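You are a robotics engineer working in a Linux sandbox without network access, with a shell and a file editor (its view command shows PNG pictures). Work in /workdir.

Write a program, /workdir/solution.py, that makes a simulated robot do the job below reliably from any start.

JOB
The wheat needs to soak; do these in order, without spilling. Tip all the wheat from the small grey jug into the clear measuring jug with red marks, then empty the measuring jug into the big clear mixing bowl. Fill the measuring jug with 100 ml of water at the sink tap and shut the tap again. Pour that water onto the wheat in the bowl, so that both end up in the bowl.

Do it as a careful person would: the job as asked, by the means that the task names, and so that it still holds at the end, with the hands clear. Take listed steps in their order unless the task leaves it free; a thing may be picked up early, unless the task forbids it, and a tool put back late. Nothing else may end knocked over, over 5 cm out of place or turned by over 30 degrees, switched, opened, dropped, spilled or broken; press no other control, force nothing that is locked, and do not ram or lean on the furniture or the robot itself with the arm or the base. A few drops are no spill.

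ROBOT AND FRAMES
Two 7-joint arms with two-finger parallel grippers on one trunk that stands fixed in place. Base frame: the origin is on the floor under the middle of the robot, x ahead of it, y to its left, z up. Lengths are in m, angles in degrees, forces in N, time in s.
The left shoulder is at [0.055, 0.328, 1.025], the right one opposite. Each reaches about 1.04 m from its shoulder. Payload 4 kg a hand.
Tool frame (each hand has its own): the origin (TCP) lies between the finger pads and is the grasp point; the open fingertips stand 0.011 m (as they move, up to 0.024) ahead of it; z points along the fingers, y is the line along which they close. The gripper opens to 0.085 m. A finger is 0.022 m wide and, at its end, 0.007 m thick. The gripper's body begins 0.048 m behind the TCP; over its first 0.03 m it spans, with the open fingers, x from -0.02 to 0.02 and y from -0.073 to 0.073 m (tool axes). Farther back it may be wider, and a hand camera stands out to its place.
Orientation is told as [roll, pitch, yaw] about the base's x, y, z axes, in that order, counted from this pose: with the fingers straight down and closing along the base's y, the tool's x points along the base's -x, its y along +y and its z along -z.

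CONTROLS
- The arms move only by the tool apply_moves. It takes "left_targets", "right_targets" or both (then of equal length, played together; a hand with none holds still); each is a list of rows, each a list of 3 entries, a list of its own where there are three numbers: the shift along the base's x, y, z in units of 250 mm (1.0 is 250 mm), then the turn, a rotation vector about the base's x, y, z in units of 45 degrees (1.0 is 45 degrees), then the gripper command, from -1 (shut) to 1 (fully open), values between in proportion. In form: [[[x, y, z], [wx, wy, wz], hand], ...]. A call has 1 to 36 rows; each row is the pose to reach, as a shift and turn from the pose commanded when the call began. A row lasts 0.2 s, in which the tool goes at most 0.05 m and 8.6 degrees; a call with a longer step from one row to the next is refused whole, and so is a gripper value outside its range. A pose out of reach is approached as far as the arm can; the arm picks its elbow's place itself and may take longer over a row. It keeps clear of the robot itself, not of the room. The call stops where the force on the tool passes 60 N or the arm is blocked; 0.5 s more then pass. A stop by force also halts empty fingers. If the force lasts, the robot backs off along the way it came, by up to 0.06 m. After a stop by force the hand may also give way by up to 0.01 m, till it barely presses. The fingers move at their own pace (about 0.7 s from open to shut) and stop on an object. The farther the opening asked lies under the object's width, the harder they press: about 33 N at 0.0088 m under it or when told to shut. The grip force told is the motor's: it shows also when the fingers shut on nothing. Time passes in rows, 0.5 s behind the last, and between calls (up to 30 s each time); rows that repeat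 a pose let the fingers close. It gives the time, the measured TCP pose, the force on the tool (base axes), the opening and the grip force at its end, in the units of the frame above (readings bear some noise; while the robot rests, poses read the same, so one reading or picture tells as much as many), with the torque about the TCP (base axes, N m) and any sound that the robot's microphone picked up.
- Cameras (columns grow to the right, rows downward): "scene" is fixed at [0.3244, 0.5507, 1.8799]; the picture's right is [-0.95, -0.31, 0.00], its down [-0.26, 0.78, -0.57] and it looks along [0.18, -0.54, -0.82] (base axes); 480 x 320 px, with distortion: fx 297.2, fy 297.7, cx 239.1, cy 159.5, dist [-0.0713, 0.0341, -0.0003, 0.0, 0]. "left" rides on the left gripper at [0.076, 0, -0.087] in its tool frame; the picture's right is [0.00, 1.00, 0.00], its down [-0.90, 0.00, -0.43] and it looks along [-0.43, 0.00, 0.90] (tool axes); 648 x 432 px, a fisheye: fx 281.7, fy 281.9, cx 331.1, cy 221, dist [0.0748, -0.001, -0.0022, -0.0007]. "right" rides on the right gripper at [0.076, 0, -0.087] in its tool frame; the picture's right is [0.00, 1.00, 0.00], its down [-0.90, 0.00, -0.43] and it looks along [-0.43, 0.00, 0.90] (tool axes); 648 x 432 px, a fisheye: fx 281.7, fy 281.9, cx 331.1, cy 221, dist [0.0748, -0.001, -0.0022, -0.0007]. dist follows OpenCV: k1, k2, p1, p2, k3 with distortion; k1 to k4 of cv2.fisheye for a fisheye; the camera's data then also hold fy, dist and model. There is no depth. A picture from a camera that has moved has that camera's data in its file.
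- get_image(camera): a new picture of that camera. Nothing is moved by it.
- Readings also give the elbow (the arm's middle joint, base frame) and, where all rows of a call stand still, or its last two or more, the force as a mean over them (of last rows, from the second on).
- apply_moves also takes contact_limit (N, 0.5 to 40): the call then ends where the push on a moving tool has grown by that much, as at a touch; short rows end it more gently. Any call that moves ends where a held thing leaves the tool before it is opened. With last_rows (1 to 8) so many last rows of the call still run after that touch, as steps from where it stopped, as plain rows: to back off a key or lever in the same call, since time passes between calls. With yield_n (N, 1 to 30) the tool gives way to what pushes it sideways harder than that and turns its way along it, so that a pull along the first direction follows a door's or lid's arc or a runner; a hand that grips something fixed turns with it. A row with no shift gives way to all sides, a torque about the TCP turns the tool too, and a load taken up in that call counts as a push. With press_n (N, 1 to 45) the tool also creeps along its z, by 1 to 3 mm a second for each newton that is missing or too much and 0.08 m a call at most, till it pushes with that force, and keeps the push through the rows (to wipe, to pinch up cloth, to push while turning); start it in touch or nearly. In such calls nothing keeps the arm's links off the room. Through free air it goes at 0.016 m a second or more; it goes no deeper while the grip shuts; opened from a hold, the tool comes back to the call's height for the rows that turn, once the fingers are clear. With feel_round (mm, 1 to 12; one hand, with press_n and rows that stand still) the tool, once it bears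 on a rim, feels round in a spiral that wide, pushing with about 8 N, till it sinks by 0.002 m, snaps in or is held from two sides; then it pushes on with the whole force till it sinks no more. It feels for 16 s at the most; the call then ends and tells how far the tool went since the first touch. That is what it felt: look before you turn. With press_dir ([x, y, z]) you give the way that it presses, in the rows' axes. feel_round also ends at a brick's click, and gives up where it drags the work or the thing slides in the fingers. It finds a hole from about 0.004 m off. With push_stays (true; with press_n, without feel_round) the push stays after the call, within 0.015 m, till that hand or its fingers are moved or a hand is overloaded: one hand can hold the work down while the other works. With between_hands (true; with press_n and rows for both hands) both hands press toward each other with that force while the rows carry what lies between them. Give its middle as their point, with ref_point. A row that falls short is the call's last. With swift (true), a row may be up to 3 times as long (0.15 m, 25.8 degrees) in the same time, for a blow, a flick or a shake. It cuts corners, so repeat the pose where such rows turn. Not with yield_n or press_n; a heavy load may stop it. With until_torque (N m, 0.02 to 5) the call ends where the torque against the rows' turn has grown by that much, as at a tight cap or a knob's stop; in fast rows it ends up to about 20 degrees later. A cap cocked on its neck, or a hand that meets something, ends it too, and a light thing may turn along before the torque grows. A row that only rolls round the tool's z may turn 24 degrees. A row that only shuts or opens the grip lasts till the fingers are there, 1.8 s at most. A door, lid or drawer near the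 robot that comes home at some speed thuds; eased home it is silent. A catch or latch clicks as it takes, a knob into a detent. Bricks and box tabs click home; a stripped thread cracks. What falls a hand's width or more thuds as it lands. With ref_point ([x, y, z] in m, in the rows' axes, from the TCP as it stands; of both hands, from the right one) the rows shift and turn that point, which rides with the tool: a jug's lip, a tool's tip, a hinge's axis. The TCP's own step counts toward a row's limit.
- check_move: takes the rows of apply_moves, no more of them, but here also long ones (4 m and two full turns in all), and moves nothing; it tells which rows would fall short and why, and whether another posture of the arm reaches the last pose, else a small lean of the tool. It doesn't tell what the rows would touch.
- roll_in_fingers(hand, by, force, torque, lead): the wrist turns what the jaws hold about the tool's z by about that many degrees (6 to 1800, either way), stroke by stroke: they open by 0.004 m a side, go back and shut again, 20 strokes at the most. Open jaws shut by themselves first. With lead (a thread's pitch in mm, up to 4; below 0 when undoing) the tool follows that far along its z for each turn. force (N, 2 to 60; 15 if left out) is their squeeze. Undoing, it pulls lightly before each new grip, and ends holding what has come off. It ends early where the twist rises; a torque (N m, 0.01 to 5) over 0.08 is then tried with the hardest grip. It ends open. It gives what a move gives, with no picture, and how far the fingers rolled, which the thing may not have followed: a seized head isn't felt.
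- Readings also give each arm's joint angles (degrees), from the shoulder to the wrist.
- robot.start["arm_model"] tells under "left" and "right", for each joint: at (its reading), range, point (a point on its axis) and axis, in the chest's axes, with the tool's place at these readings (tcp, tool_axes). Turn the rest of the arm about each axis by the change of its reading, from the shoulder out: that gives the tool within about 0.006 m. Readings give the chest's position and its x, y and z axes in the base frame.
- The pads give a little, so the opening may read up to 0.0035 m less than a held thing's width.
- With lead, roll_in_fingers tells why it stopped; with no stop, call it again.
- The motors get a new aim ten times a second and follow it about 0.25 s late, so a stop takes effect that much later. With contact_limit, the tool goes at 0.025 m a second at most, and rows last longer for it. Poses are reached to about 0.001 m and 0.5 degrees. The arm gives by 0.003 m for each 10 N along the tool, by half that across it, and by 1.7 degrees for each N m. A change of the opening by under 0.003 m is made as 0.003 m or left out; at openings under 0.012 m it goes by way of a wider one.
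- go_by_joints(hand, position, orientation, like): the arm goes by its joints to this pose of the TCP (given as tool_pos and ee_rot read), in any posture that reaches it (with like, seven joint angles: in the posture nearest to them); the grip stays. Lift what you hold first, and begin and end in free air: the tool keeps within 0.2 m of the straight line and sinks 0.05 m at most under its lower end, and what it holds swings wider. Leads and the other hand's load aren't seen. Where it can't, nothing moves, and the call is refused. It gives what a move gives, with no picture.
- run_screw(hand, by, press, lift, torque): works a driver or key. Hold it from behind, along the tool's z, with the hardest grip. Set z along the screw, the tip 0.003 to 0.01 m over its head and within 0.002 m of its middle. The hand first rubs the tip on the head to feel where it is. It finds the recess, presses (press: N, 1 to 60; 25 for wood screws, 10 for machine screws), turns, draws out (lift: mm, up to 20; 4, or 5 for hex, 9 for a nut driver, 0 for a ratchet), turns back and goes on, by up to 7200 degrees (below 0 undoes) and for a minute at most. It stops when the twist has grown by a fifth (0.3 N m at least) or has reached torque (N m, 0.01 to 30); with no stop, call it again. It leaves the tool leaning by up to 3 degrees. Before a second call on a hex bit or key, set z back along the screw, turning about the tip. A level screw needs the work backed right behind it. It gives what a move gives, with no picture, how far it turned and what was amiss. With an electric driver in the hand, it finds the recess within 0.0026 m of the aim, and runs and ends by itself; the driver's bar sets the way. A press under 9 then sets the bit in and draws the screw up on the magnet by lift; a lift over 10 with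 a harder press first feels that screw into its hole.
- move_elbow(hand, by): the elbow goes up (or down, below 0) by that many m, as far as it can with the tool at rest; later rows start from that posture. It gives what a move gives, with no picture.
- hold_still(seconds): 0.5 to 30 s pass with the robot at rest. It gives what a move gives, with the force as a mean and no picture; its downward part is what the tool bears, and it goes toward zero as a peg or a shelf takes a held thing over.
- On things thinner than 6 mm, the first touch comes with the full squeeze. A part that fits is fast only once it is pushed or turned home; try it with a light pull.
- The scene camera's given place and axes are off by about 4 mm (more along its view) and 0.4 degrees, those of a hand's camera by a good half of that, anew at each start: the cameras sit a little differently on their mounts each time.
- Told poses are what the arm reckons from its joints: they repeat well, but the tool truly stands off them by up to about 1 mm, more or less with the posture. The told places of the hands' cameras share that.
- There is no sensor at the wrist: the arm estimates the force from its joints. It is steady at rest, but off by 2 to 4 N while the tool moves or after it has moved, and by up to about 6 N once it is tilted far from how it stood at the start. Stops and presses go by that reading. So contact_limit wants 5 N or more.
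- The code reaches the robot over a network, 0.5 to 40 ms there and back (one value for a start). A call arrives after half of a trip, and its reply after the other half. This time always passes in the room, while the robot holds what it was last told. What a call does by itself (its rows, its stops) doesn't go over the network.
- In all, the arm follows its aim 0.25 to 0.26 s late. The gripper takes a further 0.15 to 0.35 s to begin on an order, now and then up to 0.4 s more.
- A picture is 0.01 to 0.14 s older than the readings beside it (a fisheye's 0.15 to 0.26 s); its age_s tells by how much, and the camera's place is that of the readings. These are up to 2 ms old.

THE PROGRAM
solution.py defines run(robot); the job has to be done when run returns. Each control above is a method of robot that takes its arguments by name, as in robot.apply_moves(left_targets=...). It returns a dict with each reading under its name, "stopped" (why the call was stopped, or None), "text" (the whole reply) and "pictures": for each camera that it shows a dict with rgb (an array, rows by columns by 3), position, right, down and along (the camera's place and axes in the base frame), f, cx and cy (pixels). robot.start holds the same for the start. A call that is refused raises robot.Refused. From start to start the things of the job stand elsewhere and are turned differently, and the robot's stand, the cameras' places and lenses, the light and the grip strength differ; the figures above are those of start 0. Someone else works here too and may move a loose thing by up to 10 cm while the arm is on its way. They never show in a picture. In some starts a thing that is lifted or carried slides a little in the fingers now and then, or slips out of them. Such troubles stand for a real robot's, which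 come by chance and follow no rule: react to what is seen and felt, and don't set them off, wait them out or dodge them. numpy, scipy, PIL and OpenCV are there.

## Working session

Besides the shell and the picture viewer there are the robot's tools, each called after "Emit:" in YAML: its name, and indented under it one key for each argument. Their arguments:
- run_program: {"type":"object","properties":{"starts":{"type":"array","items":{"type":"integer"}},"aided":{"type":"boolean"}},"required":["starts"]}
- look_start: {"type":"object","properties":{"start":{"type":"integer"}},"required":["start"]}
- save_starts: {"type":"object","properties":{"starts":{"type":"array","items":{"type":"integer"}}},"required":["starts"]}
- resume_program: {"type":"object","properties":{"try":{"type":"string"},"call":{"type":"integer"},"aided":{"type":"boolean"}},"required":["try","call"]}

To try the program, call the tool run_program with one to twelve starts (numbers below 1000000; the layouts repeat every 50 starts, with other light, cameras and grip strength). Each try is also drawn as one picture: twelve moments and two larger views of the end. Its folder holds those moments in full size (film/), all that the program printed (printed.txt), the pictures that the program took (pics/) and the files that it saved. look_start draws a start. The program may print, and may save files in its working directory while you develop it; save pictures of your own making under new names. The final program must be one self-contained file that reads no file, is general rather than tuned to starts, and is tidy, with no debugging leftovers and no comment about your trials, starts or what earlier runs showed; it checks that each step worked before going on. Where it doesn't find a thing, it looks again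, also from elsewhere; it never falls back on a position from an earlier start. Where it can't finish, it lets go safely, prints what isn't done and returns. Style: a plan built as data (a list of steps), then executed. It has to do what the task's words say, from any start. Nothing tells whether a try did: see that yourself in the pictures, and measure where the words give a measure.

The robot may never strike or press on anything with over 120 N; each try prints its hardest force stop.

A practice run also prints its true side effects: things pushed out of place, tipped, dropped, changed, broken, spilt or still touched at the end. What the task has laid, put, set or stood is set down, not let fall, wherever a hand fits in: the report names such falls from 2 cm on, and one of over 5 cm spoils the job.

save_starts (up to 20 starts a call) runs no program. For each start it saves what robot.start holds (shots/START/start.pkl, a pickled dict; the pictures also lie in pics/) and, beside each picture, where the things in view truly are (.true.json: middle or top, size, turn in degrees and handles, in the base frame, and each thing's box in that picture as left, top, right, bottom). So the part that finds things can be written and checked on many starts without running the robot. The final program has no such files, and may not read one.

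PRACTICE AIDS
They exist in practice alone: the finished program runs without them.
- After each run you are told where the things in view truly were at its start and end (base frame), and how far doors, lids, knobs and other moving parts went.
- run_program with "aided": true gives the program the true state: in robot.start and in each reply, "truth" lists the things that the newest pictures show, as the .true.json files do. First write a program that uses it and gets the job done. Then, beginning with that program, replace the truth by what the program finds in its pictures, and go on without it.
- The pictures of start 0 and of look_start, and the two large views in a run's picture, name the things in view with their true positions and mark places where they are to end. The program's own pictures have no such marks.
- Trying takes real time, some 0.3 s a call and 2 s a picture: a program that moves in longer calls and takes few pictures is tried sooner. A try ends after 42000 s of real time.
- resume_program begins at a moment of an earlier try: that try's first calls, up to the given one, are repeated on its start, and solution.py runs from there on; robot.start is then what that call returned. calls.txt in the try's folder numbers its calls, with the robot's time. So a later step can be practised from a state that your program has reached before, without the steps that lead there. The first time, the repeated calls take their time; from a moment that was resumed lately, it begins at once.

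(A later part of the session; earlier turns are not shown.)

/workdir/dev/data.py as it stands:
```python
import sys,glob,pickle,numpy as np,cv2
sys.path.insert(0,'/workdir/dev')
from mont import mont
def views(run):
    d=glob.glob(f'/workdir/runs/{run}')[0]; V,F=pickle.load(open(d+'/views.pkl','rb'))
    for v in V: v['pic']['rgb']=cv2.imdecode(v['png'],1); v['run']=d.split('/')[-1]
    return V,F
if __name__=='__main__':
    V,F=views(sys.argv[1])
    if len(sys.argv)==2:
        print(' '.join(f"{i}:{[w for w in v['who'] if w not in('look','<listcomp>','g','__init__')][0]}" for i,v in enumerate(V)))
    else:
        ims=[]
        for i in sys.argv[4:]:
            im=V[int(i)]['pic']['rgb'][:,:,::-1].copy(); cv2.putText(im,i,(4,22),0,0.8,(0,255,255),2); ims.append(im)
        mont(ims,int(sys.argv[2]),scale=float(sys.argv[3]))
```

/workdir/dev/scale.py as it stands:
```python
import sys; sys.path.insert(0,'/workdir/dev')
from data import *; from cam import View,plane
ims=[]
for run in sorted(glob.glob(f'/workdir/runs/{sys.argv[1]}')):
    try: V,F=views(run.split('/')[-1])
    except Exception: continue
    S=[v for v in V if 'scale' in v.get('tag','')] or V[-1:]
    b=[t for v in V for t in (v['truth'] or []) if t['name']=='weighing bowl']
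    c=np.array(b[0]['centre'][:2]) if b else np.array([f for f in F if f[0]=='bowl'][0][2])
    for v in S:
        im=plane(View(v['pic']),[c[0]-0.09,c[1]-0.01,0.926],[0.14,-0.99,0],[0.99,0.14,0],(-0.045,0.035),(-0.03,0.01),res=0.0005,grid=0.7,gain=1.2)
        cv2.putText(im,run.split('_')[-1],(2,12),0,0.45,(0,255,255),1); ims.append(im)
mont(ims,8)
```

Emit:
run_program:
  starts: [0,1,6,19,25,30]
  aided: true

```text
start 0: the program ran to its end; ended at 344 s after 167 calls; force stops 0; side effects: none; picture: runs/014_start0/film.png
truly, at the start (base frame, m): wheat cup middle [0.465, -0.344, 0.941], turned 120.0 degrees; measuring jug middle [0.491, -0.059, 0.975], turned -51.0 degrees; weighing bowl middle [0.76, -0.1, 0.996], turned -90.0 degrees; dishwasher start button middle [0.382, -0.4, 0.771], slid to -0.0 (shut 0.0, open 0.002); kettle switch middle [0.704, -0.261, 0.941], turned to 0.0 degrees (shut 0.0, open 14.0); dishwasher program dial middle [0.373, -0.15, 0.777], turned to 0.0 degrees (shut 0.0, open 240.0); tare button middle [0.664, -0.145, 0.926], slid to -0.0 (shut 0.0, open 0.003); kettle lid middle [0.779, -0.342, 1.118], turned to -0.0 degrees (shut 0.0, open 82.0); kettle middle [0.752, -0.348, 1.017], turned -165.0 degrees
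truly, at the end (base frame, m): wheat cup middle [0.477, -0.346, 0.941], turned -38.0 degrees; measuring jug middle [0.503, -0.141, 0.975], turned 42.0 degrees; weighing bowl middle [0.76, -0.1, 0.996], turned -90.0 degrees; kettle lid middle [0.779, -0.342, 1.118], turned to -0.0 degrees (shut 0.0, open 82.0); postcard middle [0.635, -0.085, 1.6], turned -90.0 degrees; kettle switch middle [0.704, -0.261, 0.941], turned to 0.0 degrees (shut 0.0, open 14.0); right lower cupboard flap middle [0.639, 0.353, 1.636], turned to 0.0 degrees (shut 0.0, open 85.0); tare button middle [0.664, -0.145, 0.926], slid to -0.0 (shut 0.0, open 0.003)
truly, parts that move: dishwasher start button slides from 0 (shut) to 2 (open) mm: -0 at the start, -0 to -0 on the way, -0 at the end; kettle switch turns from 0 (shut) to 14 (open) degrees: 0 at the start, 0 to 0 on the way, 0 at the end; dishwasher program dial turns from 0 (shut) to 240 (open) degrees: 0 at the start, 0 to 0 on the way, 0 at the end; tare button slides from 0 (shut) to 3 (open) mm: -0 at the start, -0 to -0 on the way, -0 at the end; kettle lid turns from 0 (shut) to 82 (open) degrees: -0 at the start, -0 to -0 on the way, -0 at the end; right lower cupboard flap turns from 0 (shut) to 85 (open) degrees: 0 at the start, 0 to 0 on the way, 0 at the end; toaster lever slides from 0 (shut) to 70 (open) mm: -0 at the start, -0 to -0 on the way, -0 at the end; washer lid turns from 0 (shut) to 95 (open) degrees: -0 at the start, -0 to -0 on the way, -0 at the end

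start 1: the program ran to its end; ended at 375 s after 182 calls; force stops 0; side effects: none; picture: runs/014_start1/film.png
truly, at the start (base frame, m): wheat cup middle [0.466, -0.421, 0.941], turned 116.0 degrees; measuring jug middle [0.462, -0.088, 0.975], turned -171.0 degrees; weighing bowl middle [0.71, -0.15, 0.996], turned -90.0 degrees; kettle switch middle [0.654, -0.311, 0.941], turned to 0.0 degrees (shut 0.0, open 14.0); tare button middle [0.614, -0.195, 0.926], slid to -0.0 (shut 0.0, open 0.003); kettle lid middle [0.729, -0.392, 1.118], turned to -0.0 degrees (shut 0.0, open 82.0); kettle middle [0.702, -0.398, 1.017], turned -165.0 degrees; dishwasher start button middle [0.332, -0.45, 0.771], slid to -0.0 (shut 0.0, open 0.002); dishwasher program dial middle [0.323, -0.2, 0.777], turned to 0.0 degrees (shut 0.0, open 240.0); kettle base middle [0.732, -0.39, 0.914], turned -165.0 degrees; dishwasher power button middle [0.332, -0.1, 0.771], slid to -0.0 (shut 0.0, open 0.002); kitchen scale middle [0.699, -0.152, 0.917], turned -82.0 degrees; kitchen tap spout middle [0.775, 0.205, 1.009], turned to -0.0 degrees (shut -15.0, open 55.0); lunch plate middle [0.63, 0.36, 0.768], turned -111.0 degrees
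truly, at the end (base frame, m): wheat cup middle [0.43, -0.393, 0.941], turned -50.0 degrees; measuring jug middle [0.45, -0.191, 0.975], turned 39.0 degrees; weighing bowl middle [0.71, -0.15, 0.996], turned -90.0 degrees; kettle lid middle [0.729, -0.392, 1.118], turned to -0.0 degrees (shut 0.0, open 82.0); postcard middle [0.585, -0.135, 1.6], turned -90.0 degrees; kettle switch middle [0.654, -0.311, 0.941], turned to 0.0 degrees (shut 0.0, open 14.0); right lower cupboard flap middle [0.589, 0.303, 1.636], turned to 0.0 degrees (shut 0.0, open 85.0); tare button middle [0.614, -0.195, 0.926], slid to -0.0 (shut 0.0, open 0.003)
truly, parts that move: kettle switch turns from 0 (shut) to 14 (open) degrees: 0 at the start, 0 to 0 on the way, 0 at the end; tare button slides from 0 (shut) to 3 (open) mm: -0 at the start, -0 to -0 on the way, -0 at the end; kettle lid turns from 0 (shut) to 82 (open) degrees: -0 at the start, -0 to -0 on the way, -0 at the end; dishwasher start button slides from 0 (shut) to 2 (open) mm: -0 at the start, -0 to -0 on the way, -0 at the end; dishwasher program dial turns from 0 (shut) to 240 (open) degrees: 0 at the start, 0 to 0 on the way, 0 at the end; dishwasher power button slides from 0 (shut) to 2 (open) mm: -0 at the start, -0 to -0 on the way, -0 at the end; kitchen tap spout turns from -15 (shut) to 55 (open) degrees: -0 at the start, -0.1 to -0 on the way, -0.1 at the end; right lower cupboard flap turns from 0 (shut) to 85 (open) degrees: 0 at the start, 0 to 0 on the way, 0 at the end

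start 6: the program ran to its end; ended at 266 s after 133 calls; force stops 0; side effects: none; picture: runs/014_start6/film.png
truly, at the start (base frame, m): wheat cup middle [0.592, -0.344, 0.941], turned 49.0 degrees; measuring jug middle [0.563, -0.137, 0.975], turned -129.0 degrees; weighing bowl middle [0.86, -0.1, 0.996], turned -90.0 degrees; dishwasher start button middle [0.482, -0.4, 0.771], slid to -0.0 (shut 0.0, open 0.002); dishwasher program dial middle [0.473, -0.15, 0.777], turned to 0.0 degrees (shut 0.0, open 240.0)
truly, at the end (base frame, m): wheat cup middle [0.577, -0.344, 0.941], turned -41.0 degrees; measuring jug middle [0.829, 0.347, 0.911], turned 82.0 degrees; weighing bowl middle [0.86, -0.1, 0.996], turned -90.0 degrees; kitchen tap spout middle [0.925, 0.255, 1.009], turned to 0.1 degrees (shut -15.0, open 55.0); kitchen tap middle [0.977, 0.21, 1.041], turned to -0.0 degrees (shut 0.0, open 28.0); lunch plate middle [0.78, 0.41, 0.768], turned -111.0 degrees; sponge middle [0.975, 0.08, 0.919]; ladle middle [1.06, 0.185, 1.195], turned 0.0 degrees; steel sieve middle [1.051, 0.3, 1.215], turned -180.0 degrees; soap dispenser middle [0.99, 0.615, 0.978], turned -140.0 degrees; scrubbing pad middle [1.066, 0.105, 1.262], turned 82.0 degrees; soap pump middle [0.982, 0.624, 1.092], slid to -0.0 (shut 0.0, open 0.013); black jug middle [0.846, 0.767, 0.975], turned -50.0 degrees; spatula middle [1.019, -0.063, 1.218], turned -91.0 degrees; kitchen scale middle [0.849, -0.102, 0.917], turned -82.0 degrees; hanging cup middle [1.035, -0.1, 1.243], turned -90.0 degrees
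truly, parts that move: dishwasher start button slides from 0 (shut) to 2 (open) mm: -0 at the start, -0 to -0 on the way, -0 at the end; dishwasher program dial turns from 0 (shut) to 240 (open) degrees: 0 at the start, 0 to 0 on the way, 0 at the end; right lower cupboard flap turns from 0 (shut) to 85 (open) degrees: 0 at the start, 0 to 0 on the way, 0 at the end; kettle lid turns from 0 (shut) to 82 (open) degrees: -0 at the start, -0 to -0 on the way, -0 at the end; kettle switch turns from 0 (shut) to 14 (open) degrees: 0 at the start, 0 to 0 on the way, 0 at the end; tare button slides from 0 (shut) to 3 (open) mm: -0 at the start, -0 to -0 on the way, -0 at the end; washer lid turns from 0 (shut) to 95 (open) degrees: -0 at the start, -0 to -0 on the way, -0 at the end; washer power button slides from 0 (shut) to 3 (open) mm: -0 at the start, -0 to -0 on the way, -0 at the end

start 19: the program ran to its end; ended at 336 s after 160 calls; force stops 0; side effects: none; picture: runs/014_start19/film.png
truly, at the start (base frame, m): wheat cup middle [0.509, -0.256, 0.941], turned 69.0 degrees; measuring jug middle [0.493, -0.059, 0.975], turned -121.0 degrees; weighing bowl middle [0.76, -0.1, 0.996], turned -90.0 degrees; dishwasher start button middle [0.382, -0.4, 0.771], slid to -0.0 (shut 0.0, open 0.002); kettle switch middle [0.704, -0.261, 0.941], turned to 0.0 degrees (shut 0.0, open 14.0); dishwasher program dial middle [0.373, -0.15, 0.777], turned to 0.0 degrees (shut 0.0, open 240.0); tare button middle [0.664, -0.145, 0.926], slid to -0.0 (shut 0.0, open 0.003); kettle lid middle [0.779, -0.342, 1.118], turned to -0.0 degrees (shut 0.0, open 82.0); kettle middle [0.752, -0.348, 1.017], turned -165.0 degrees
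truly, at the end (base frame, m): wheat cup middle [0.479, -0.346, 0.941], turned -37.0 degrees; measuring jug middle [0.487, -0.13, 0.975], turned 34.0 degrees; weighing bowl middle [0.76, -0.1, 0.996], turned -90.0 degrees; kettle lid middle [0.779, -0.342, 1.118], turned to -0.0 degrees (shut 0.0, open 82.0); kettle switch middle [0.704, -0.261, 0.941], turned to 0.0 degrees (shut 0.0, open 14.0); right lower cupboard flap middle [0.639, 0.353, 1.636], turned to 0.0 degrees (shut 0.0, open 85.0); tare button middle [0.664, -0.145, 0.926], slid to -0.0 (shut 0.0, open 0.003)
truly, parts that move: dishwasher start button slides from 0 (shut) to 2 (open) mm: -0 at the start, -0 to -0 on the way, -0 at the end; kettle switch turns from 0 (shut) to 14 (open) degrees: 0 at the start, 0 to 0 on the way, 0 at the end; dishwasher program dial turns from 0 (shut) to 240 (open) degrees: 0 at the start, 0 to 0 on the way, 0 at the end; tare button slides from 0 (shut) to 3 (open) mm: -0 at the start, -0 to -0 on the way, -0 at the end; kettle lid turns from 0 (shut) to 82 (open) degrees: -0 at the start, -0 to -0 on the way, -0 at the end; right lower cupboard flap turns from 0 (shut) to 85 (open) degrees: 0 at the start, 0 to 0 on the way, 0 at the end; washer lid turns from 0 (shut) to 95 (open) degrees: -0 at the start, -0 to -0 on the way, -0 at the end; kitchen tap spout turns from -15 (shut) to 55 (open) degrees: -0 at the start, -0.1 to -0 on the way, -0 at the end

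start 25: the program ran to its end; ended at 334 s after 162 calls; force stops 0; side effects: none; picture: runs/014_start25/film.png
truly, at the start (base frame, m): wheat cup middle [0.422, -0.339, 0.941], turned -39.0 degrees; measuring jug middle [0.47, -0.102, 0.975], turned -55.0 degrees; weighing bowl middle [0.71, -0.15, 0.996], turned -90.0 degrees; kettle switch middle [0.654, -0.311, 0.941], turned to 0.0 degrees (shut 0.0, open 14.0); tare button middle [0.614, -0.195, 0.926], slid to -0.0 (shut 0.0, open 0.003); kettle lid middle [0.729, -0.392, 1.118], turned to -0.0 degrees (shut 0.0, open 82.0); kettle middle [0.702, -0.398, 1.017], turned -165.0 degrees; dishwasher start button middle [0.332, -0.45, 0.771], slid to -0.0 (shut 0.0, open 0.002); dishwasher program dial middle [0.323, -0.2, 0.777], turned to 0.0 degrees (shut 0.0, open 240.0); kettle base middle [0.732, -0.39, 0.914], turned -165.0 degrees; dishwasher power button middle [0.332, -0.1, 0.771], slid to -0.0 (shut 0.0, open 0.002); kitchen scale middle [0.699, -0.152, 0.917], turned -82.0 degrees; kitchen tap spout middle [0.775, 0.205, 1.009], turned to -0.0 degrees (shut -15.0, open 55.0); lunch plate middle [0.63, 0.36, 0.768], turned -111.0 degrees
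truly, at the end (base frame, m): wheat cup middle [0.425, -0.397, 0.941], turned -37.0 degrees; measuring jug middle [0.446, -0.186, 0.975], turned 33.0 degrees; weighing bowl middle [0.71, -0.15, 0.996], turned -90.0 degrees; kettle lid middle [0.729, -0.392, 1.118], turned to -0.0 degrees (shut 0.0, open 82.0); kettle switch middle [0.654, -0.311, 0.941], turned to 0.0 degrees (shut 0.0, open 14.0); right lower cupboard flap middle [0.589, 0.303, 1.636], turned to 0.0 degrees (shut 0.0, open 85.0); tare button middle [0.614, -0.195, 0.926], slid to -0.0 (shut 0.0, open 0.003)
truly, parts that move: kettle switch turns from 0 (shut) to 14 (open) degrees: 0 at the start, 0 to 0 on the way, 0 at the end; tare button slides from 0 (shut) to 3 (open) mm: -0 at the start, -0 to -0 on the way, -0 at the end; kettle lid turns from 0 (shut) to 82 (open) degrees: -0 at the start, -0 to -0 on the way, -0 at the end; dishwasher start button slides from 0 (shut) to 2 (open) mm: -0 at the start, -0 to -0 on the way, -0 at the end; dishwasher program dial turns from 0 (shut) to 240 (open) degrees: 0 at the start, 0 to 0 on the way, 0 at the end; dishwasher power button slides from 0 (shut) to 2 (open) mm: -0 at the start, -0 to -0 on the way, -0 at the end; kitchen tap spout turns from -15 (shut) to 55 (open) degrees: -0 at the start, -0 to -0 on the way, -0 at the end; right lower cupboard flap turns from 0 (shut) to 85 (open) degrees: 0 at the start, 0 to 0 on the way, 0 at the end

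start 30: the program ran to its end; ended at 137 s after 64 calls; force stops 0; side effects: none; picture: runs/014_start30/film.png
truly, at the start (base frame, m): wheat cup middle [0.536, -0.392, 0.941], turned 132.0 degrees; measuring jug middle [0.536, -0.028, 0.975], turned -106.0 degrees; weighing bowl middle [0.86, -0.1, 0.996], turned -90.0 degrees; dishwasher start button middle [0.482, -0.4, 0.771], slid to -0.0 (shut 0.0, open 0.002); dishwasher program dial middle [0.473, -0.15, 0.777], turned to 0.0 degrees (shut 0.0, open 240.0)
truly, at the end (base frame, m): wheat cup middle [0.588, -0.345, 0.941], turned -11.0 degrees; measuring jug middle [0.6, -0.139, 0.976], turned 39.0 degrees; weighing bowl middle [0.86, -0.1, 0.996], turned -90.0 degrees; tare button middle [0.764, -0.145, 0.926], slid to -0.0 (shut 0.0, open 0.003); kitchen scale middle [0.849, -0.102, 0.917], turned -82.0 degrees; kettle switch middle [0.804, -0.261, 0.941], turned to 0.0 degrees (shut 0.0, open 14.0); kettle middle [0.852, -0.348, 1.017], turned -165.0 degrees; kettle base middle [0.882, -0.34, 0.914], turned -165.0 degrees; dishwasher program dial middle [0.473, -0.15, 0.777], turned to 0.0 degrees (shut 0.0, open 240.0); kettle lid middle [0.879, -0.342, 1.118], turned to -0.0 degrees (shut 0.0, open 82.0); washer lid middle [0.697, -0.674, 0.837], turned to -0.0 degrees (shut 0.0, open 95.0); big magnet middle [0.489, -0.575, 0.665], turned -90.0 degrees; sponge middle [0.975, 0.08, 0.919]; toaster middle [0.711, -0.735, 0.933], turned -68.0 degrees; toaster lever middle [0.683, -0.747, 0.966], slid to -0.0 (shut 0.0, open 0.07); vinegar bottle middle [1.025, -0.235, 1.045], turned -100.0 degrees
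truly, parts that move: dishwasher start button slides from 0 (shut) to 2 (open) mm: -0 at the start, -0 to -0 on the way, -0 at the end; dishwasher program dial turns from 0 (shut) to 240 (open) degrees: 0 at the start, 0 to 0 on the way, 0 at the end; right lower cupboard flap turns from 0 (shut) to 85 (open) degrees: 0 at the start, 0 to 0 on the way, 0 at the end; kettle lid turns from 0 (shut) to 82 (open) degrees: -0 at the start, -0 to -0 on the way, -0 at the end; kettle switch turns from 0 (shut) to 14 (open) degrees: 0 at the start, 0 to 0 on the way, 0 at the end; tare button slides from 0 (shut) to 3 (open) mm: -0 at the start, -0 to -0 on the way, -0 at the end; toaster lever slides from 0 (shut) to 70 (open) mm: -0 at the start, -0 to -0 on the way, -0 at the end; washer lid turns from 0 (shut) to 95 (open) degrees: -0 at the start, -0 to -0 on the way, -0 at the end
```

```bash
cd /workdir
for s in 0 1 6 19 25 30; do echo "== $s"; grep . runs/014_start$s/printed.txt | grep -v -e 'begin ' -e 'lift ' -e '^done' -e 'confirm.* 0.00[0-3]* [0-3].0$' -e 'confirm.* 0.0 0.0' -e '\^\^' -e 'File ' -e 'stopped in row [89].*changed by as much' -e 'set_down' | sed 's/q=\[[^]]*\]//; s/F=.*//' | cut -c1-190; done; python dev/scale.py '014_*'
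```

```text
== 0
   confirm measuring jug 0.0914 2.0
   grip right n=25 t=49.1  w=0.072 
   grip right n=42 t=82.7  w=0.0032 
   confirm measuring jug 0.0051 4.0
   grip left n=60 t=121.0  w=0.0101 
   grip right n=70 t=140.7  w=0.0163 
   poured w 0.0156 [-11.5  41.2   2.1  73.2 110.7 -94.6 -62.5]
   confirm grey jug 0.0083 7.0
   poured w 0.0097 [ 57.8  30.7  49.2  88.4  -1.9   0.  -22.1]
gauge 88.43480678343066 8.371173508788226 3 [ 4.  13.3  1.   7.4  7.1  9.2  9.2  7.4  9.2  8.2  7.1]
after 1.0503 0.5096839959225172
   poured w 0.0097 [ 58.1  30.9  49.7  88.6  24.5  -0.2 -48.8]
   confirm measuring jug 0.0054 2.0
== 1
   grip right n=17 t=36.4  w=0.0052 
   confirm measuring jug 0.0055 7.0
   grip right n=33 t=68.3  w=0.072 
   confirm measuring jug 0.0974 2.0
   grip right n=59 t=119.4  w=0.0052 
   grip left n=74 t=142.5  w=0.01 
   grip right n=85 t=163.6  w=0.0164 
   poured w 0.016 [-19.9  37.2  -1.7  80.9 115.7 -96.3 -57.7]
   confirm grey jug 0.0011 5.0
   poured w 0.0096 [ 74.6  33.3  63.3  92.1  -2.1   2.2 -28.6]
gauge 87.6911314984713 10.363574583758146 2 [ 4.8 12.2  3.1  9.7  9.7 12.2 10.2 10.2 10.2]
after 1.0485 -0.2548419979612586
   poured w 0.0096 [ 73.3  32.   60.1  91.8  42.5   3.6 -72.4]
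   confirm measuring jug 0.0027 1.0
== 6
   grip right n=20 t=44.9  w=0.0055 
   grip right n=36 t=75.0  w=0.0716 
  [40 t=83.5] stopped in row 4 (right hand): the force on the tool changed by as much as was asked; the commanded pose now lies on the row's line, as far along as the tool got
   confirm grey jug 0.001 7.0
   grip left n=53 t=106.7  w=0.0101 
   grip right n=63 t=127.2  w=0.0163 
   poured w 0.0156 [ -8.9  56.5   4.6  41.8 105.9 -98.6 -78.1]
   confirm grey jug 0.0061 4.0
   poured w 0.0097 [ 39.2  39.8  34.2  66.8  -3.2   8.1 -18.8]
after 1.0501 0.18533963488091706
Traceback (most recent call last):
<run_path>.Trouble: no water runs into the jug
== 19
   grip right n=18 t=36.2  w=0.0716 
   grip right n=34 t=68.2  w=0.0032 
   confirm measuring jug 0.0045 4.0
   grip left n=52 t=108.8  w=0.0101 
   grip right n=62 t=128.4  w=0.0167 
   poured w 0.0157 [-11.6  41.1   1.8  73.1 110.9 -94.3 -62.9]
   confirm grey jug 0.0075 8.0
   poured w 0.0095 [ 58.   31.   49.6  88.4  -0.2  -0.1 -24. ]
gauge 94.6719488462608 7.737929756278343 0 [ 3.9  9.2  2.8  9.2  7.8 10.2  4.6 10.2  3.1 10.2  7.1 11.2]
after 1.0493 -0.4865165415624203
   poured w 0.0095 [ 58.1  31.   49.7  88.4  25.3   0.1 -49.4]
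   confirm measuring jug 0.0165 6.0
== 25
   grip right n=18 t=37.5  w=0.0057 
   confirm measuring jug 0.0048 2.0
   grip right n=34 t=67.9  w=0.0721 
   grip left n=51 t=98.9  w=0.01 
   grip right n=61 t=119.2  w=0.0165 
   poured w 0.0159 [-19.1  37.   -1.8  81.2 115.4 -95.8 -57.9]
   confirm grey jug 0.0106 8.0
   poured w 0.0097 [ 74.8  33.4  63.6  92.3  -0.6   2.1 -30.5]
gauge 90.89426373830054 7.3116485960522795 2 [3.5 9.2 5.1 5.1 5.1 7.1 8.2 7.  7.  6.5 7.1 9.2 7.1]
after 1.0501 0.023167454360107254
   poured w 0.0097 [ 73.3  32.   60.2  92.   42.7   3.2 -72.2]
   confirm measuring jug 0.006 7.0
== 30
   grip right n=19 t=44.1  w=0.0056 
   confirm measuring jug 0.0014 1.0
   grip right n=35 t=76.5  w=0.072 
   grip left n=54 t=117.3  w=0.0099 
   grip right n=64 t=136.5  w=0.0 
Traceback (most recent call last):
<run_path>.Trouble: the right hand did not get hold of the grey jug
```

View /tmp/a.png

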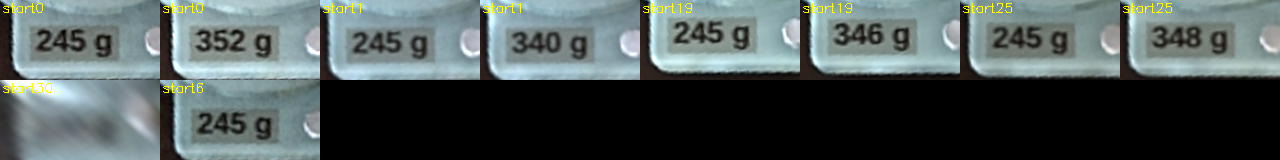

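```bash
cd /workdir; ls; ls dev; wc -l dev/*.py; cat dev/build.sh
```

```text
dev
pics
runs
shots
solution.py
start0
am4.py
base.py
build.sh
cam.py
data.py
dbg.py
exp_common.py
exp_pour.py
exp_tap.py
explore.py
fake.py
harness.py
held.py
kin.py
mont.py
p1_geometry.py
p2_room.py
p3_arm.py
p4_things.py
p5_vision.py
p6_job.py
scale.py
show.py
stations.py
tools_truth.py
    1 dev/am4.py
   45 dev/base.py
   33 dev/cam.py
   16 dev/data.py
   19 dev/dbg.py
   18 dev/exp_common.py
   54 dev/exp_pour.py
   32 dev/exp_tap.py
   26 dev/explore.py
   62 dev/fake.py
   69 dev/harness.py
    8 dev/held.py
   25 dev/kin.py
   15 dev/mont.py
   99 dev/p1_geometry.py
   51 dev/p2_room.py
  191 dev/p3_arm.py
   75 dev/p4_things.py
    9 dev/p5_vision.py
  373 dev/p6_job.py
   13 dev/scale.py
    9 dev/show.py
   35 dev/stations.py
   17 dev/tools_truth.py
 1295 total
#!/bin/sh
# build.sh final | truth | seen
cd /workdir; cat dev/p[1-9]_*.py > /tmp/sol.py
case $1 in truth) cat dev/harness.py >> /tmp/sol.py;; seen) echo 'USE_TRUTH=False' >> /tmp/sol.py; cat dev/harness.py >> /tmp/sol.py;; esac
python -m py_compile /tmp/sol.py && cp /tmp/sol.py solution.py
```

```bash
cd /workdir/dev; cat p1_geometry.py p2_room.py p3_arm.py
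```

```text
from dataclasses import dataclass

import cv2
import numpy as np
from scipy.spatial.transform import Rotation

X, Y, Z = np.eye(3)
FINGERS_DOWN = np.diag([-1.0, 1.0, -1.0])
COUNTER = 0.903


class Trouble(Exception):
    """A step cannot be done."""


class Slipped(Trouble):
    """A hand has lost what it held."""


# ---------------------------------------------------------------- geometry

def unit(v):
    v = np.asarray(v, float)
    return v / np.linalg.norm(v, axis=-1, keepdims=True)


def bearing(degrees):
    a = np.radians(degrees)
    return np.stack([np.cos(a), np.sin(a), 0 * a], -1)


def wrap(degrees):
    return (degrees + 180.0) % 360.0 - 180.0


def spin(axis, degrees):
    return Rotation.from_rotvec(unit(axis) * np.radians(degrees)).as_matrix()


def pose(position=(0, 0, 0), rotation=np.eye(3)):
    T = np.eye(4)
    T[:3, :3], T[:3, 3] = rotation, position
    return T


def place(T, points):
    return np.asarray(points, float) @ T[:3, :3].T + T[:3, 3]


def shifted(T, by):
    return pose(by) @ T


def backed(T, distance):
    return T @ pose(-distance * Z)


def turned(T, point, axis, degrees):
    return pose(point, spin(axis, degrees)) @ pose(-np.asarray(point)) @ T


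def standing(x, y, yaw):
    return pose((x, y, COUNTER), spin(Z, yaw))


def yaw_of(T):
    return np.degrees(np.arctan2(T[1, 0], T[0, 0]))


def pointing(heading, dip, roll=0.0):
    """Tool axes for fingers along a heading, dipped; with no roll the camera is on top."""
    return spin(Z, heading) @ spin(Y, dip) @ spin(X, roll) @ np.column_stack([Z, -Y, X])


def gap(A, B):
    """Distance and angle between two poses."""
    turn = Rotation.from_matrix(B[:3, :3] @ A[:3, :3].T).magnitude()
    return np.linalg.norm(B[:3, 3] - A[:3, 3]), np.degrees(turn)


def between(A, B, share):
    turn = Rotation.from_matrix(B[:3, :3] @ A[:3, :3].T).as_rotvec()
    return pose(A[:3, 3] + share * (B[:3, 3] - A[:3, 3]), Rotation.from_rotvec(share * turn).as_matrix() @ A[:3, :3])


def resample(path, step, angle, ease=False):
    """Poses along a path, behind its first, at most a step and an angle apart."""
    lengths = [max(d / step, a / angle, 1e-6) for d, a in (gap(A, B) for A, B in zip(path, path[1:]))]
    marks = np.concatenate([[0], np.cumsum(lengths)])
    count = int(np.ceil(marks[-1])) + (3 if ease else 0)
    pace = np.ones(max(count, 1))
    if ease:
        pace = np.minimum(1, np.minimum(np.arange(1, count + 1), np.arange(count, 0, -1)) / 4)
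    out = []
    for s in np.cumsum(pace) / pace.sum() * marks[-1]:
        i = min(np.searchsorted(marks, s), len(lengths)) - 1
        out.append(between(path[i], path[i + 1], min(1.0, (s - marks[i]) / lengths[i])))
    return out


# ---------------------------------------------------------------- the kitchen
# Fixed fittings, measured from the front right corner of the sink's steel top.

LEVER_END = np.array([0.345, 0.20, 1.055])
OUTLET = np.array([0.26, 0.312, 1.033])
BOXES = [  # lower and upper corners
    ((-0.10, -1.00, 0.00), (0.60, 2.00, 0.905)),   # counter
    ((0.17, -0.21, 0.90), (0.39, -0.01, 0.932)),   # scale
    ((0.12, -0.25, 1.48), (0.60, 2.00, 2.50)),     # wall cupboard
    ((0.30, -1.00, 1.38), (0.60, -0.25, 2.50)),    # wall shelf
    ((0.40, -1.00, 0.90), (0.60, 0.12, 1.50)),     # what hangs and stands at the wall
    ((0.44, 0.12, 0.90), (0.60, 0.40, 1.50)),
    ((0.36, 0.40, 0.90), (0.60, 2.00, 1.50)),
    ((0.12, 0.64, 0.90), (0.60, 2.00, 1.12)),      # draining board
    ((0.00, -0.90, 0.80), (0.27, -0.58, 1.07)),    # toaster
    ((-1.50, -1.50, 0.00), (0.60, -0.90, 2.50)),   # door
    ((-0.34, -0.90, 1.00), (-0.15, -0.82, 1.08)),  # its handle
]
POSTS = [  # x, y, radius, foot, top
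    (0.312, -0.35, 0.085, 0.90, 1.15),   # kettle
    (0.200, -0.38, 0.035, 0.90, 1.11),   # its handle
    (0.260, 0.312, 0.020, 1.03, 1.077),  # the tap's spout
    (0.300, 0.284, 0.015, 1.01, 1.07),
    (0.420, 0.200, 0.025, 0.90, 1.05),   # the tap's column
]
OWN_BOXES = [((-0.20, -0.45, 0.60), (0.18, 0.45, 0.76))]
OWN_POSTS = [(-0.10, 0.0, 0.06, 0.0, 1.9), (0.0, 0.0, 0.13, 1.68, 1.95)]


class Obstacles:
    """Boxes, upright cylinders and balls in the base frame."""

    def __init__(self, corner, posts=(), balls=()):
        at = np.append(corner, 0)
        self.boxes = np.array([np.array(b) + at for b in BOXES] + OWN_BOXES)
        self.posts = np.array([np.add(p, [*corner, 0, 0, 0]) for p in POSTS] + OWN_POSTS + list(posts))
        self.balls = np.reshape(balls, (-1, 4))

    def distance(self, points):
        p = points[..., None, :].astype(np.float32)
        out = np.maximum(self.boxes[:, 0] - p, p - self.boxes[:, 1])
        best = (np.linalg.norm(np.maximum(out, 0), axis=-1) + np.minimum(out.max(-1), 0)).min(-1)
        across = np.linalg.norm(p[..., :2] - self.posts[:, :2], axis=-1) - self.posts[:, 2]
        along = np.maximum(self.posts[:, 3] - p[..., 2], p[..., 2] - self.posts[:, 4])
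        to_posts = np.hypot(np.maximum(across, 0), np.maximum(along, 0)) + np.minimum(np.maximum(across, along), 0)
        best = np.minimum(best, to_posts.min(-1))
        if len(self.balls):
            best = np.minimum(best, (np.linalg.norm(p - self.balls[:, :3], axis=-1) - self.balls[:, 3]).min(-1))
        return best


# ---------------------------------------------------------------- the arms

HAND_BALLS = np.array([  # tool frame: x, y, z, radius
    (0, 0.025, -0.005, 0.016), (0, -0.025, -0.005, 0.016),
    (0, 0.048, -0.06, 0.027), (0, -0.048, -0.06, 0.027),
    (0, 0, -0.10, 0.043), (0, 0, -0.15, 0.043), (0, 0, -0.20, 0.045), (0, 0, -0.255, 0.048),
    (0.08, 0, -0.095, 0.022), (0.058, 0.025, -0.15, 0.03), (0.058, -0.025, -0.15, 0.03)])
LINK_RADIUS = 0.06
OPEN, NOTHING_HELD = 0.085, 0.0015


class Chain:
    """Kinematics of one arm, for many postures at once; angles in radians."""

    def __init__(self, model, chest):
        self.zero, self.limits = np.radians(model['at']), np.radians(model['range'])
        self.points, self.axes = np.array(model['point']) + chest, unit(model['axis'])
        self.tool = pose(np.array(model['tcp']) + chest, np.array(model['tool_axes']).T)
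        self.cross = np.array([np.cross(np.eye(3), a) for a in self.axes])

    def forward(self, q):
        T = np.tile(np.eye(4), (len(q), 1, 1))
        points, axes = np.zeros((2, len(q), 7, 3))
        for j, K in enumerate(self.cross):
            R = T[:, :3, :3]
            points[:, j], axes[:, j] = R @ self.points[j] + T[:, :3, 3], R @ self.axes[j]
            d = (q[:, j] - self.zero[j])[:, None, None]
            T[:, :3, :3] = R @ (np.eye(3) + np.sin(d) * K + (1 - np.cos(d)) * (K @ K))
            T[:, :3, 3] = points[:, j] - T[:, :3, :3] @ self.points[j]
        return T @ self.tool, points, axes

    def solve(self, q, goal, rounds):
        """Least-motion steps toward a tool pose; gives the postures and what they miss by."""
        for done in range(rounds + 1):
            T, points, axes = self.forward(q)
            turn = Rotation.from_matrix(goal[:3, :3] @ T[:, :3, :3].transpose(0, 2, 1)).as_rotvec()
            error = np.concatenate([goal[:3, 3] - T[:, :3, 3], 0.3 * turn], 1)
            if done == rounds or np.abs(error).max() < 3e-4:
                return q, np.linalg.norm(error, axis=1)
            J = np.concatenate([np.cross(axes, T[:, None, :3, 3] - points), 0.3 * axes], 2)
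            step = (J @ np.linalg.solve(J.transpose(0, 2, 1) @ J + 4e-4 * np.eye(6), error[..., None]))[..., 0]
            step /= np.maximum(1, np.abs(step).max(1, keepdims=True) / 0.4)
            q = np.clip(q + step, self.limits[:, 0], self.limits[:, 1])

    def postures(self, goal):
        """Distinct postures, with the elbow up, that put the tool at a pose."""
        q = np.random.default_rng(0).uniform(*self.limits.T, (160, 7)) * [0.35, 0.2, 0.25, 0.9, 0.8, 0.8, 0.8] + 0.4 * np.eye(7)[1]
        q, miss = self.solve(q, goal, 30)
        q = q[(miss < 1e-3) & (np.abs(q[:, 0]) < 1.7) & (q[:, 1] > -0.5) & (np.abs(q[:, 2]) < 1.3)]
        return q[np.unique(np.round(q / 0.3), axis=0, return_index=True)[1]]

    def balls(self, q, extra=()):
        """Centres and radii of balls that cover the arm from its upper half to the fingers."""
        T, points, _ = self.forward(q)
        shoulder, elbow, wrist = points[:, 1], points[:, 3], points[:, 5]
        links = [shoulder + s * (elbow - shoulder) for s in (0.5, 0.75, 1)]
        links += [elbow + s * (wrist - elbow) for s in (0.25, 0.5, 0.75, 1)]
        carried = np.vstack([HAND_BALLS, np.reshape(extra, (-1, 4))])
        hand = carried[:, :3] @ T[:, :3, :3].transpose(0, 2, 1) + T[:, None, :3, 3]
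        return np.concatenate([np.stack(links, 1), hand], 1), np.append([LINK_RADIUS] * len(links), carried[:, 3])

    def room(self, q, obstacles, extra=()):
        """Least clearance of each posture; the links have to keep more than the hand."""
        centres, radii = self.balls(q, extra)
        free = obstacles.distance(centres) - radii
        free[:, :7] -= 0.02
        own = np.linalg.norm(centres[:, 6:, :2] - self.points[0, :2], axis=-1) - 0.06
        own = np.hypot(np.maximum(own, 0), np.maximum(centres[:, 6:, 2] - 1.09, 0)) - radii[6:]
        return np.minimum(free.min(1), own.min(1))

    def merit(self, q, path, obstacles):
        """How well each posture goes on along a path: clear, within the limits and without swinging."""
        slack, room = np.full((2, len(q)), np.inf)
        miss, swing = np.zeros((2, len(q)))
        for goal in [path[0]] + resample(path, 0.04, 10):
            before = q
            q, off = self.solve(q, goal, 4)
            miss, swing = np.maximum(miss, off), np.maximum(swing, np.abs(q - before).max(1))
            margin = np.minimum(q - self.limits[:, 0], self.limits[:, 1] - q) * [1, 1.5, 1, 3, 1, 3, 1]
            slack, room = np.minimum(slack, margin.min(1)), np.minimum(room, self.room(q, obstacles))
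        score = np.minimum(slack, 0.6) + 10 * np.minimum(room, 0.04) - np.maximum(swing - 0.2, 0)
        return np.where((miss < 0.003) & (room > 0) & (slack > 0.04), score, -np.inf)

    def route(self, start, end, obstacles, extra=()):
        """Postures by way of which the joints go from one posture to another, keeping a load upright."""
        floor = min(0.03, self.room(np.array([start, end]), obstacles, extra).min() - 0.003)
        up = self.forward(end[None])[0][0, 2, :3]

        def clear(a, b):
            q = np.linspace(a, b, 6 + int(np.abs(b - a).max() / 0.07))
            upright = not len(extra) or (self.forward(q)[0][:, 2, :3] @ up).min() > np.cos(np.radians(25))
            return upright and self.room(q, obstacles, extra).min() > floor

        if clear(start, end):
            return [end]
        rng = np.random.default_rng(1)
        vias = (start + end) / 2 + rng.normal(size=(600, 7)) * rng.uniform(0.1, 0.9, (600, 1))
        vias = np.clip(vias, self.limits[:, 0] + 0.1, self.limits[:, 1] - 0.1)
        vias = vias[self.room(vias, obstacles, extra) > 0.04]
        for via in sorted(vias, key=lambda v: np.linalg.norm(v - start) + np.linalg.norm(v - end)):
            if clear(start, via) and clear(via, end):
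                return [via, end]
        return None


class Arm:
    """One arm with its hand, what it holds, and what was last told and read."""

    def __init__(self, robot, side, readings):
        self.robot, self.side, self.readings = robot, side, readings
        self.chain = Chain(robot.start['arm_model'][side], np.array(robot.start['chest position']))
        self.aim, self.opening = self.at, OPEN
        self.jug = self.hold = None  # the jug in the hand, and the tool's pose in that jug's frame

    def read(self, name):
        return np.array(self.readings[f'{self.side}_{name}'])

    @property
    def at(self):
        turn = Rotation.from_euler('xyz', self.read('ee_rot'), degrees=True).as_matrix()
        return pose(self.read('tool_pos'), turn @ FINGERS_DOWN)

    @property
    def joints(self):
        return np.radians(self.read('joint angles'))

    @property
    def load(self):
        """Balls that cover the held jug, in the tool's frame."""
        return self.jug.balls(np.linalg.inv(self.hold)) if self.jug else ()

    def take_reply(self, reply, aim):
        self.readings.update(reply)
        self.aim = self.at if reply['stopped'] else aim
        if self.jug and self.read('gripper_width') < NOTHING_HELD:
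            raise Slipped(f'the {self.jug.name} slipped out of the {self.side} hand')
        return reply['stopped']

    def play(self, poses, **options):
        """One call of rows; tells why it was stopped, if it was."""
        rows = [[((T[:3, 3] - self.aim[:3, 3]) / 0.25).tolist(),
                 (Rotation.from_matrix(T[:3, :3] @ self.aim[:3, :3].T).as_rotvec() / (np.pi / 4)).tolist(),
                 2 * self.opening / OPEN - 1] for T in poses]
        return self.take_reply(self.robot.apply_moves(**{f'{self.side}_targets': rows}, **options), poses[-1])

    def follow(self, *path, step=0.03, angle=6.0, **options):
        """Go along a path through free air."""
        poses = resample([self.aim, *path], step, angle, ease=True)
        for part in np.array_split(poses, -(-len(poses) // 30)):
            stopped = self.play(part, **options)
            distance, turn = gap(self.at, part[-1])
            if stopped or distance > 0.012 or turn > 4:
                raise Trouble(f'the {self.side} arm did not get where it was sent ({stopped or "fell short"})')

    def set_opening(self, opening):
        if opening != self.opening:
            self.opening = opening
            self.play([self.aim] * 5)

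    def choices(self, paths, obstacles):
        """The paths that can be followed, each by its index with a posture to begin it in; the best first."""
        found = []
        for index, path in enumerate(paths):
            nearest, miss = self.chain.solve(self.joints[None], path[0], 30)
            q = np.vstack([self.chain.postures(path[0]), nearest[miss < 1e-3]])
            if len(q):
                score = self.chain.merit(q, path, obstacles) - 0.06 * np.linalg.norm(q - self.joints, axis=1)
                score -= 0.05 * np.abs(q[:, 0]) + 0.08 * np.abs(q[:, 2]) + 0.04 * np.abs(q[:, 4])
                found += [(s, index, posture) for s, posture in zip(score, q) if np.isfinite(s)]
        return [choice[1:] for choice in sorted(found, key=lambda choice: -choice[0])]

    def swing(self, q):
        """Go by the joints to a posture, in stretches short enough to keep to the straight way."""
        for via in np.linspace(self.joints, q, 2 + int(np.abs(q - self.joints).max() / 1.2))[1:]:
            T = self.chain.forward(via[None])[0][0]
            angles = Rotation.from_matrix(T[:3, :3] @ FINGERS_DOWN).as_euler('xyz', degrees=True)
            stopped = self.take_reply(self.robot.go_by_joints(
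                hand=self.side, position=T[:3, 3].tolist(), orientation=angles.tolist(), like=np.degrees(via).tolist()), T)
            if stopped:
                raise Trouble(f'the {self.side} arm was stopped ({stopped})')

    def begin(self, paths, obstacles, on_path=None):
        """Go to the head of the best of some paths, in a posture that suits all of it; gives its index."""
        for index, q in self.choices(paths, on_path or obstacles)[:12]:
            route = self.chain.route(self.joints, q, obstacles, self.load)
            if route:
                for posture in route:
                    self.swing(posture)
                return index
        raise Trouble(f'the {self.side} arm has no clear way')
```

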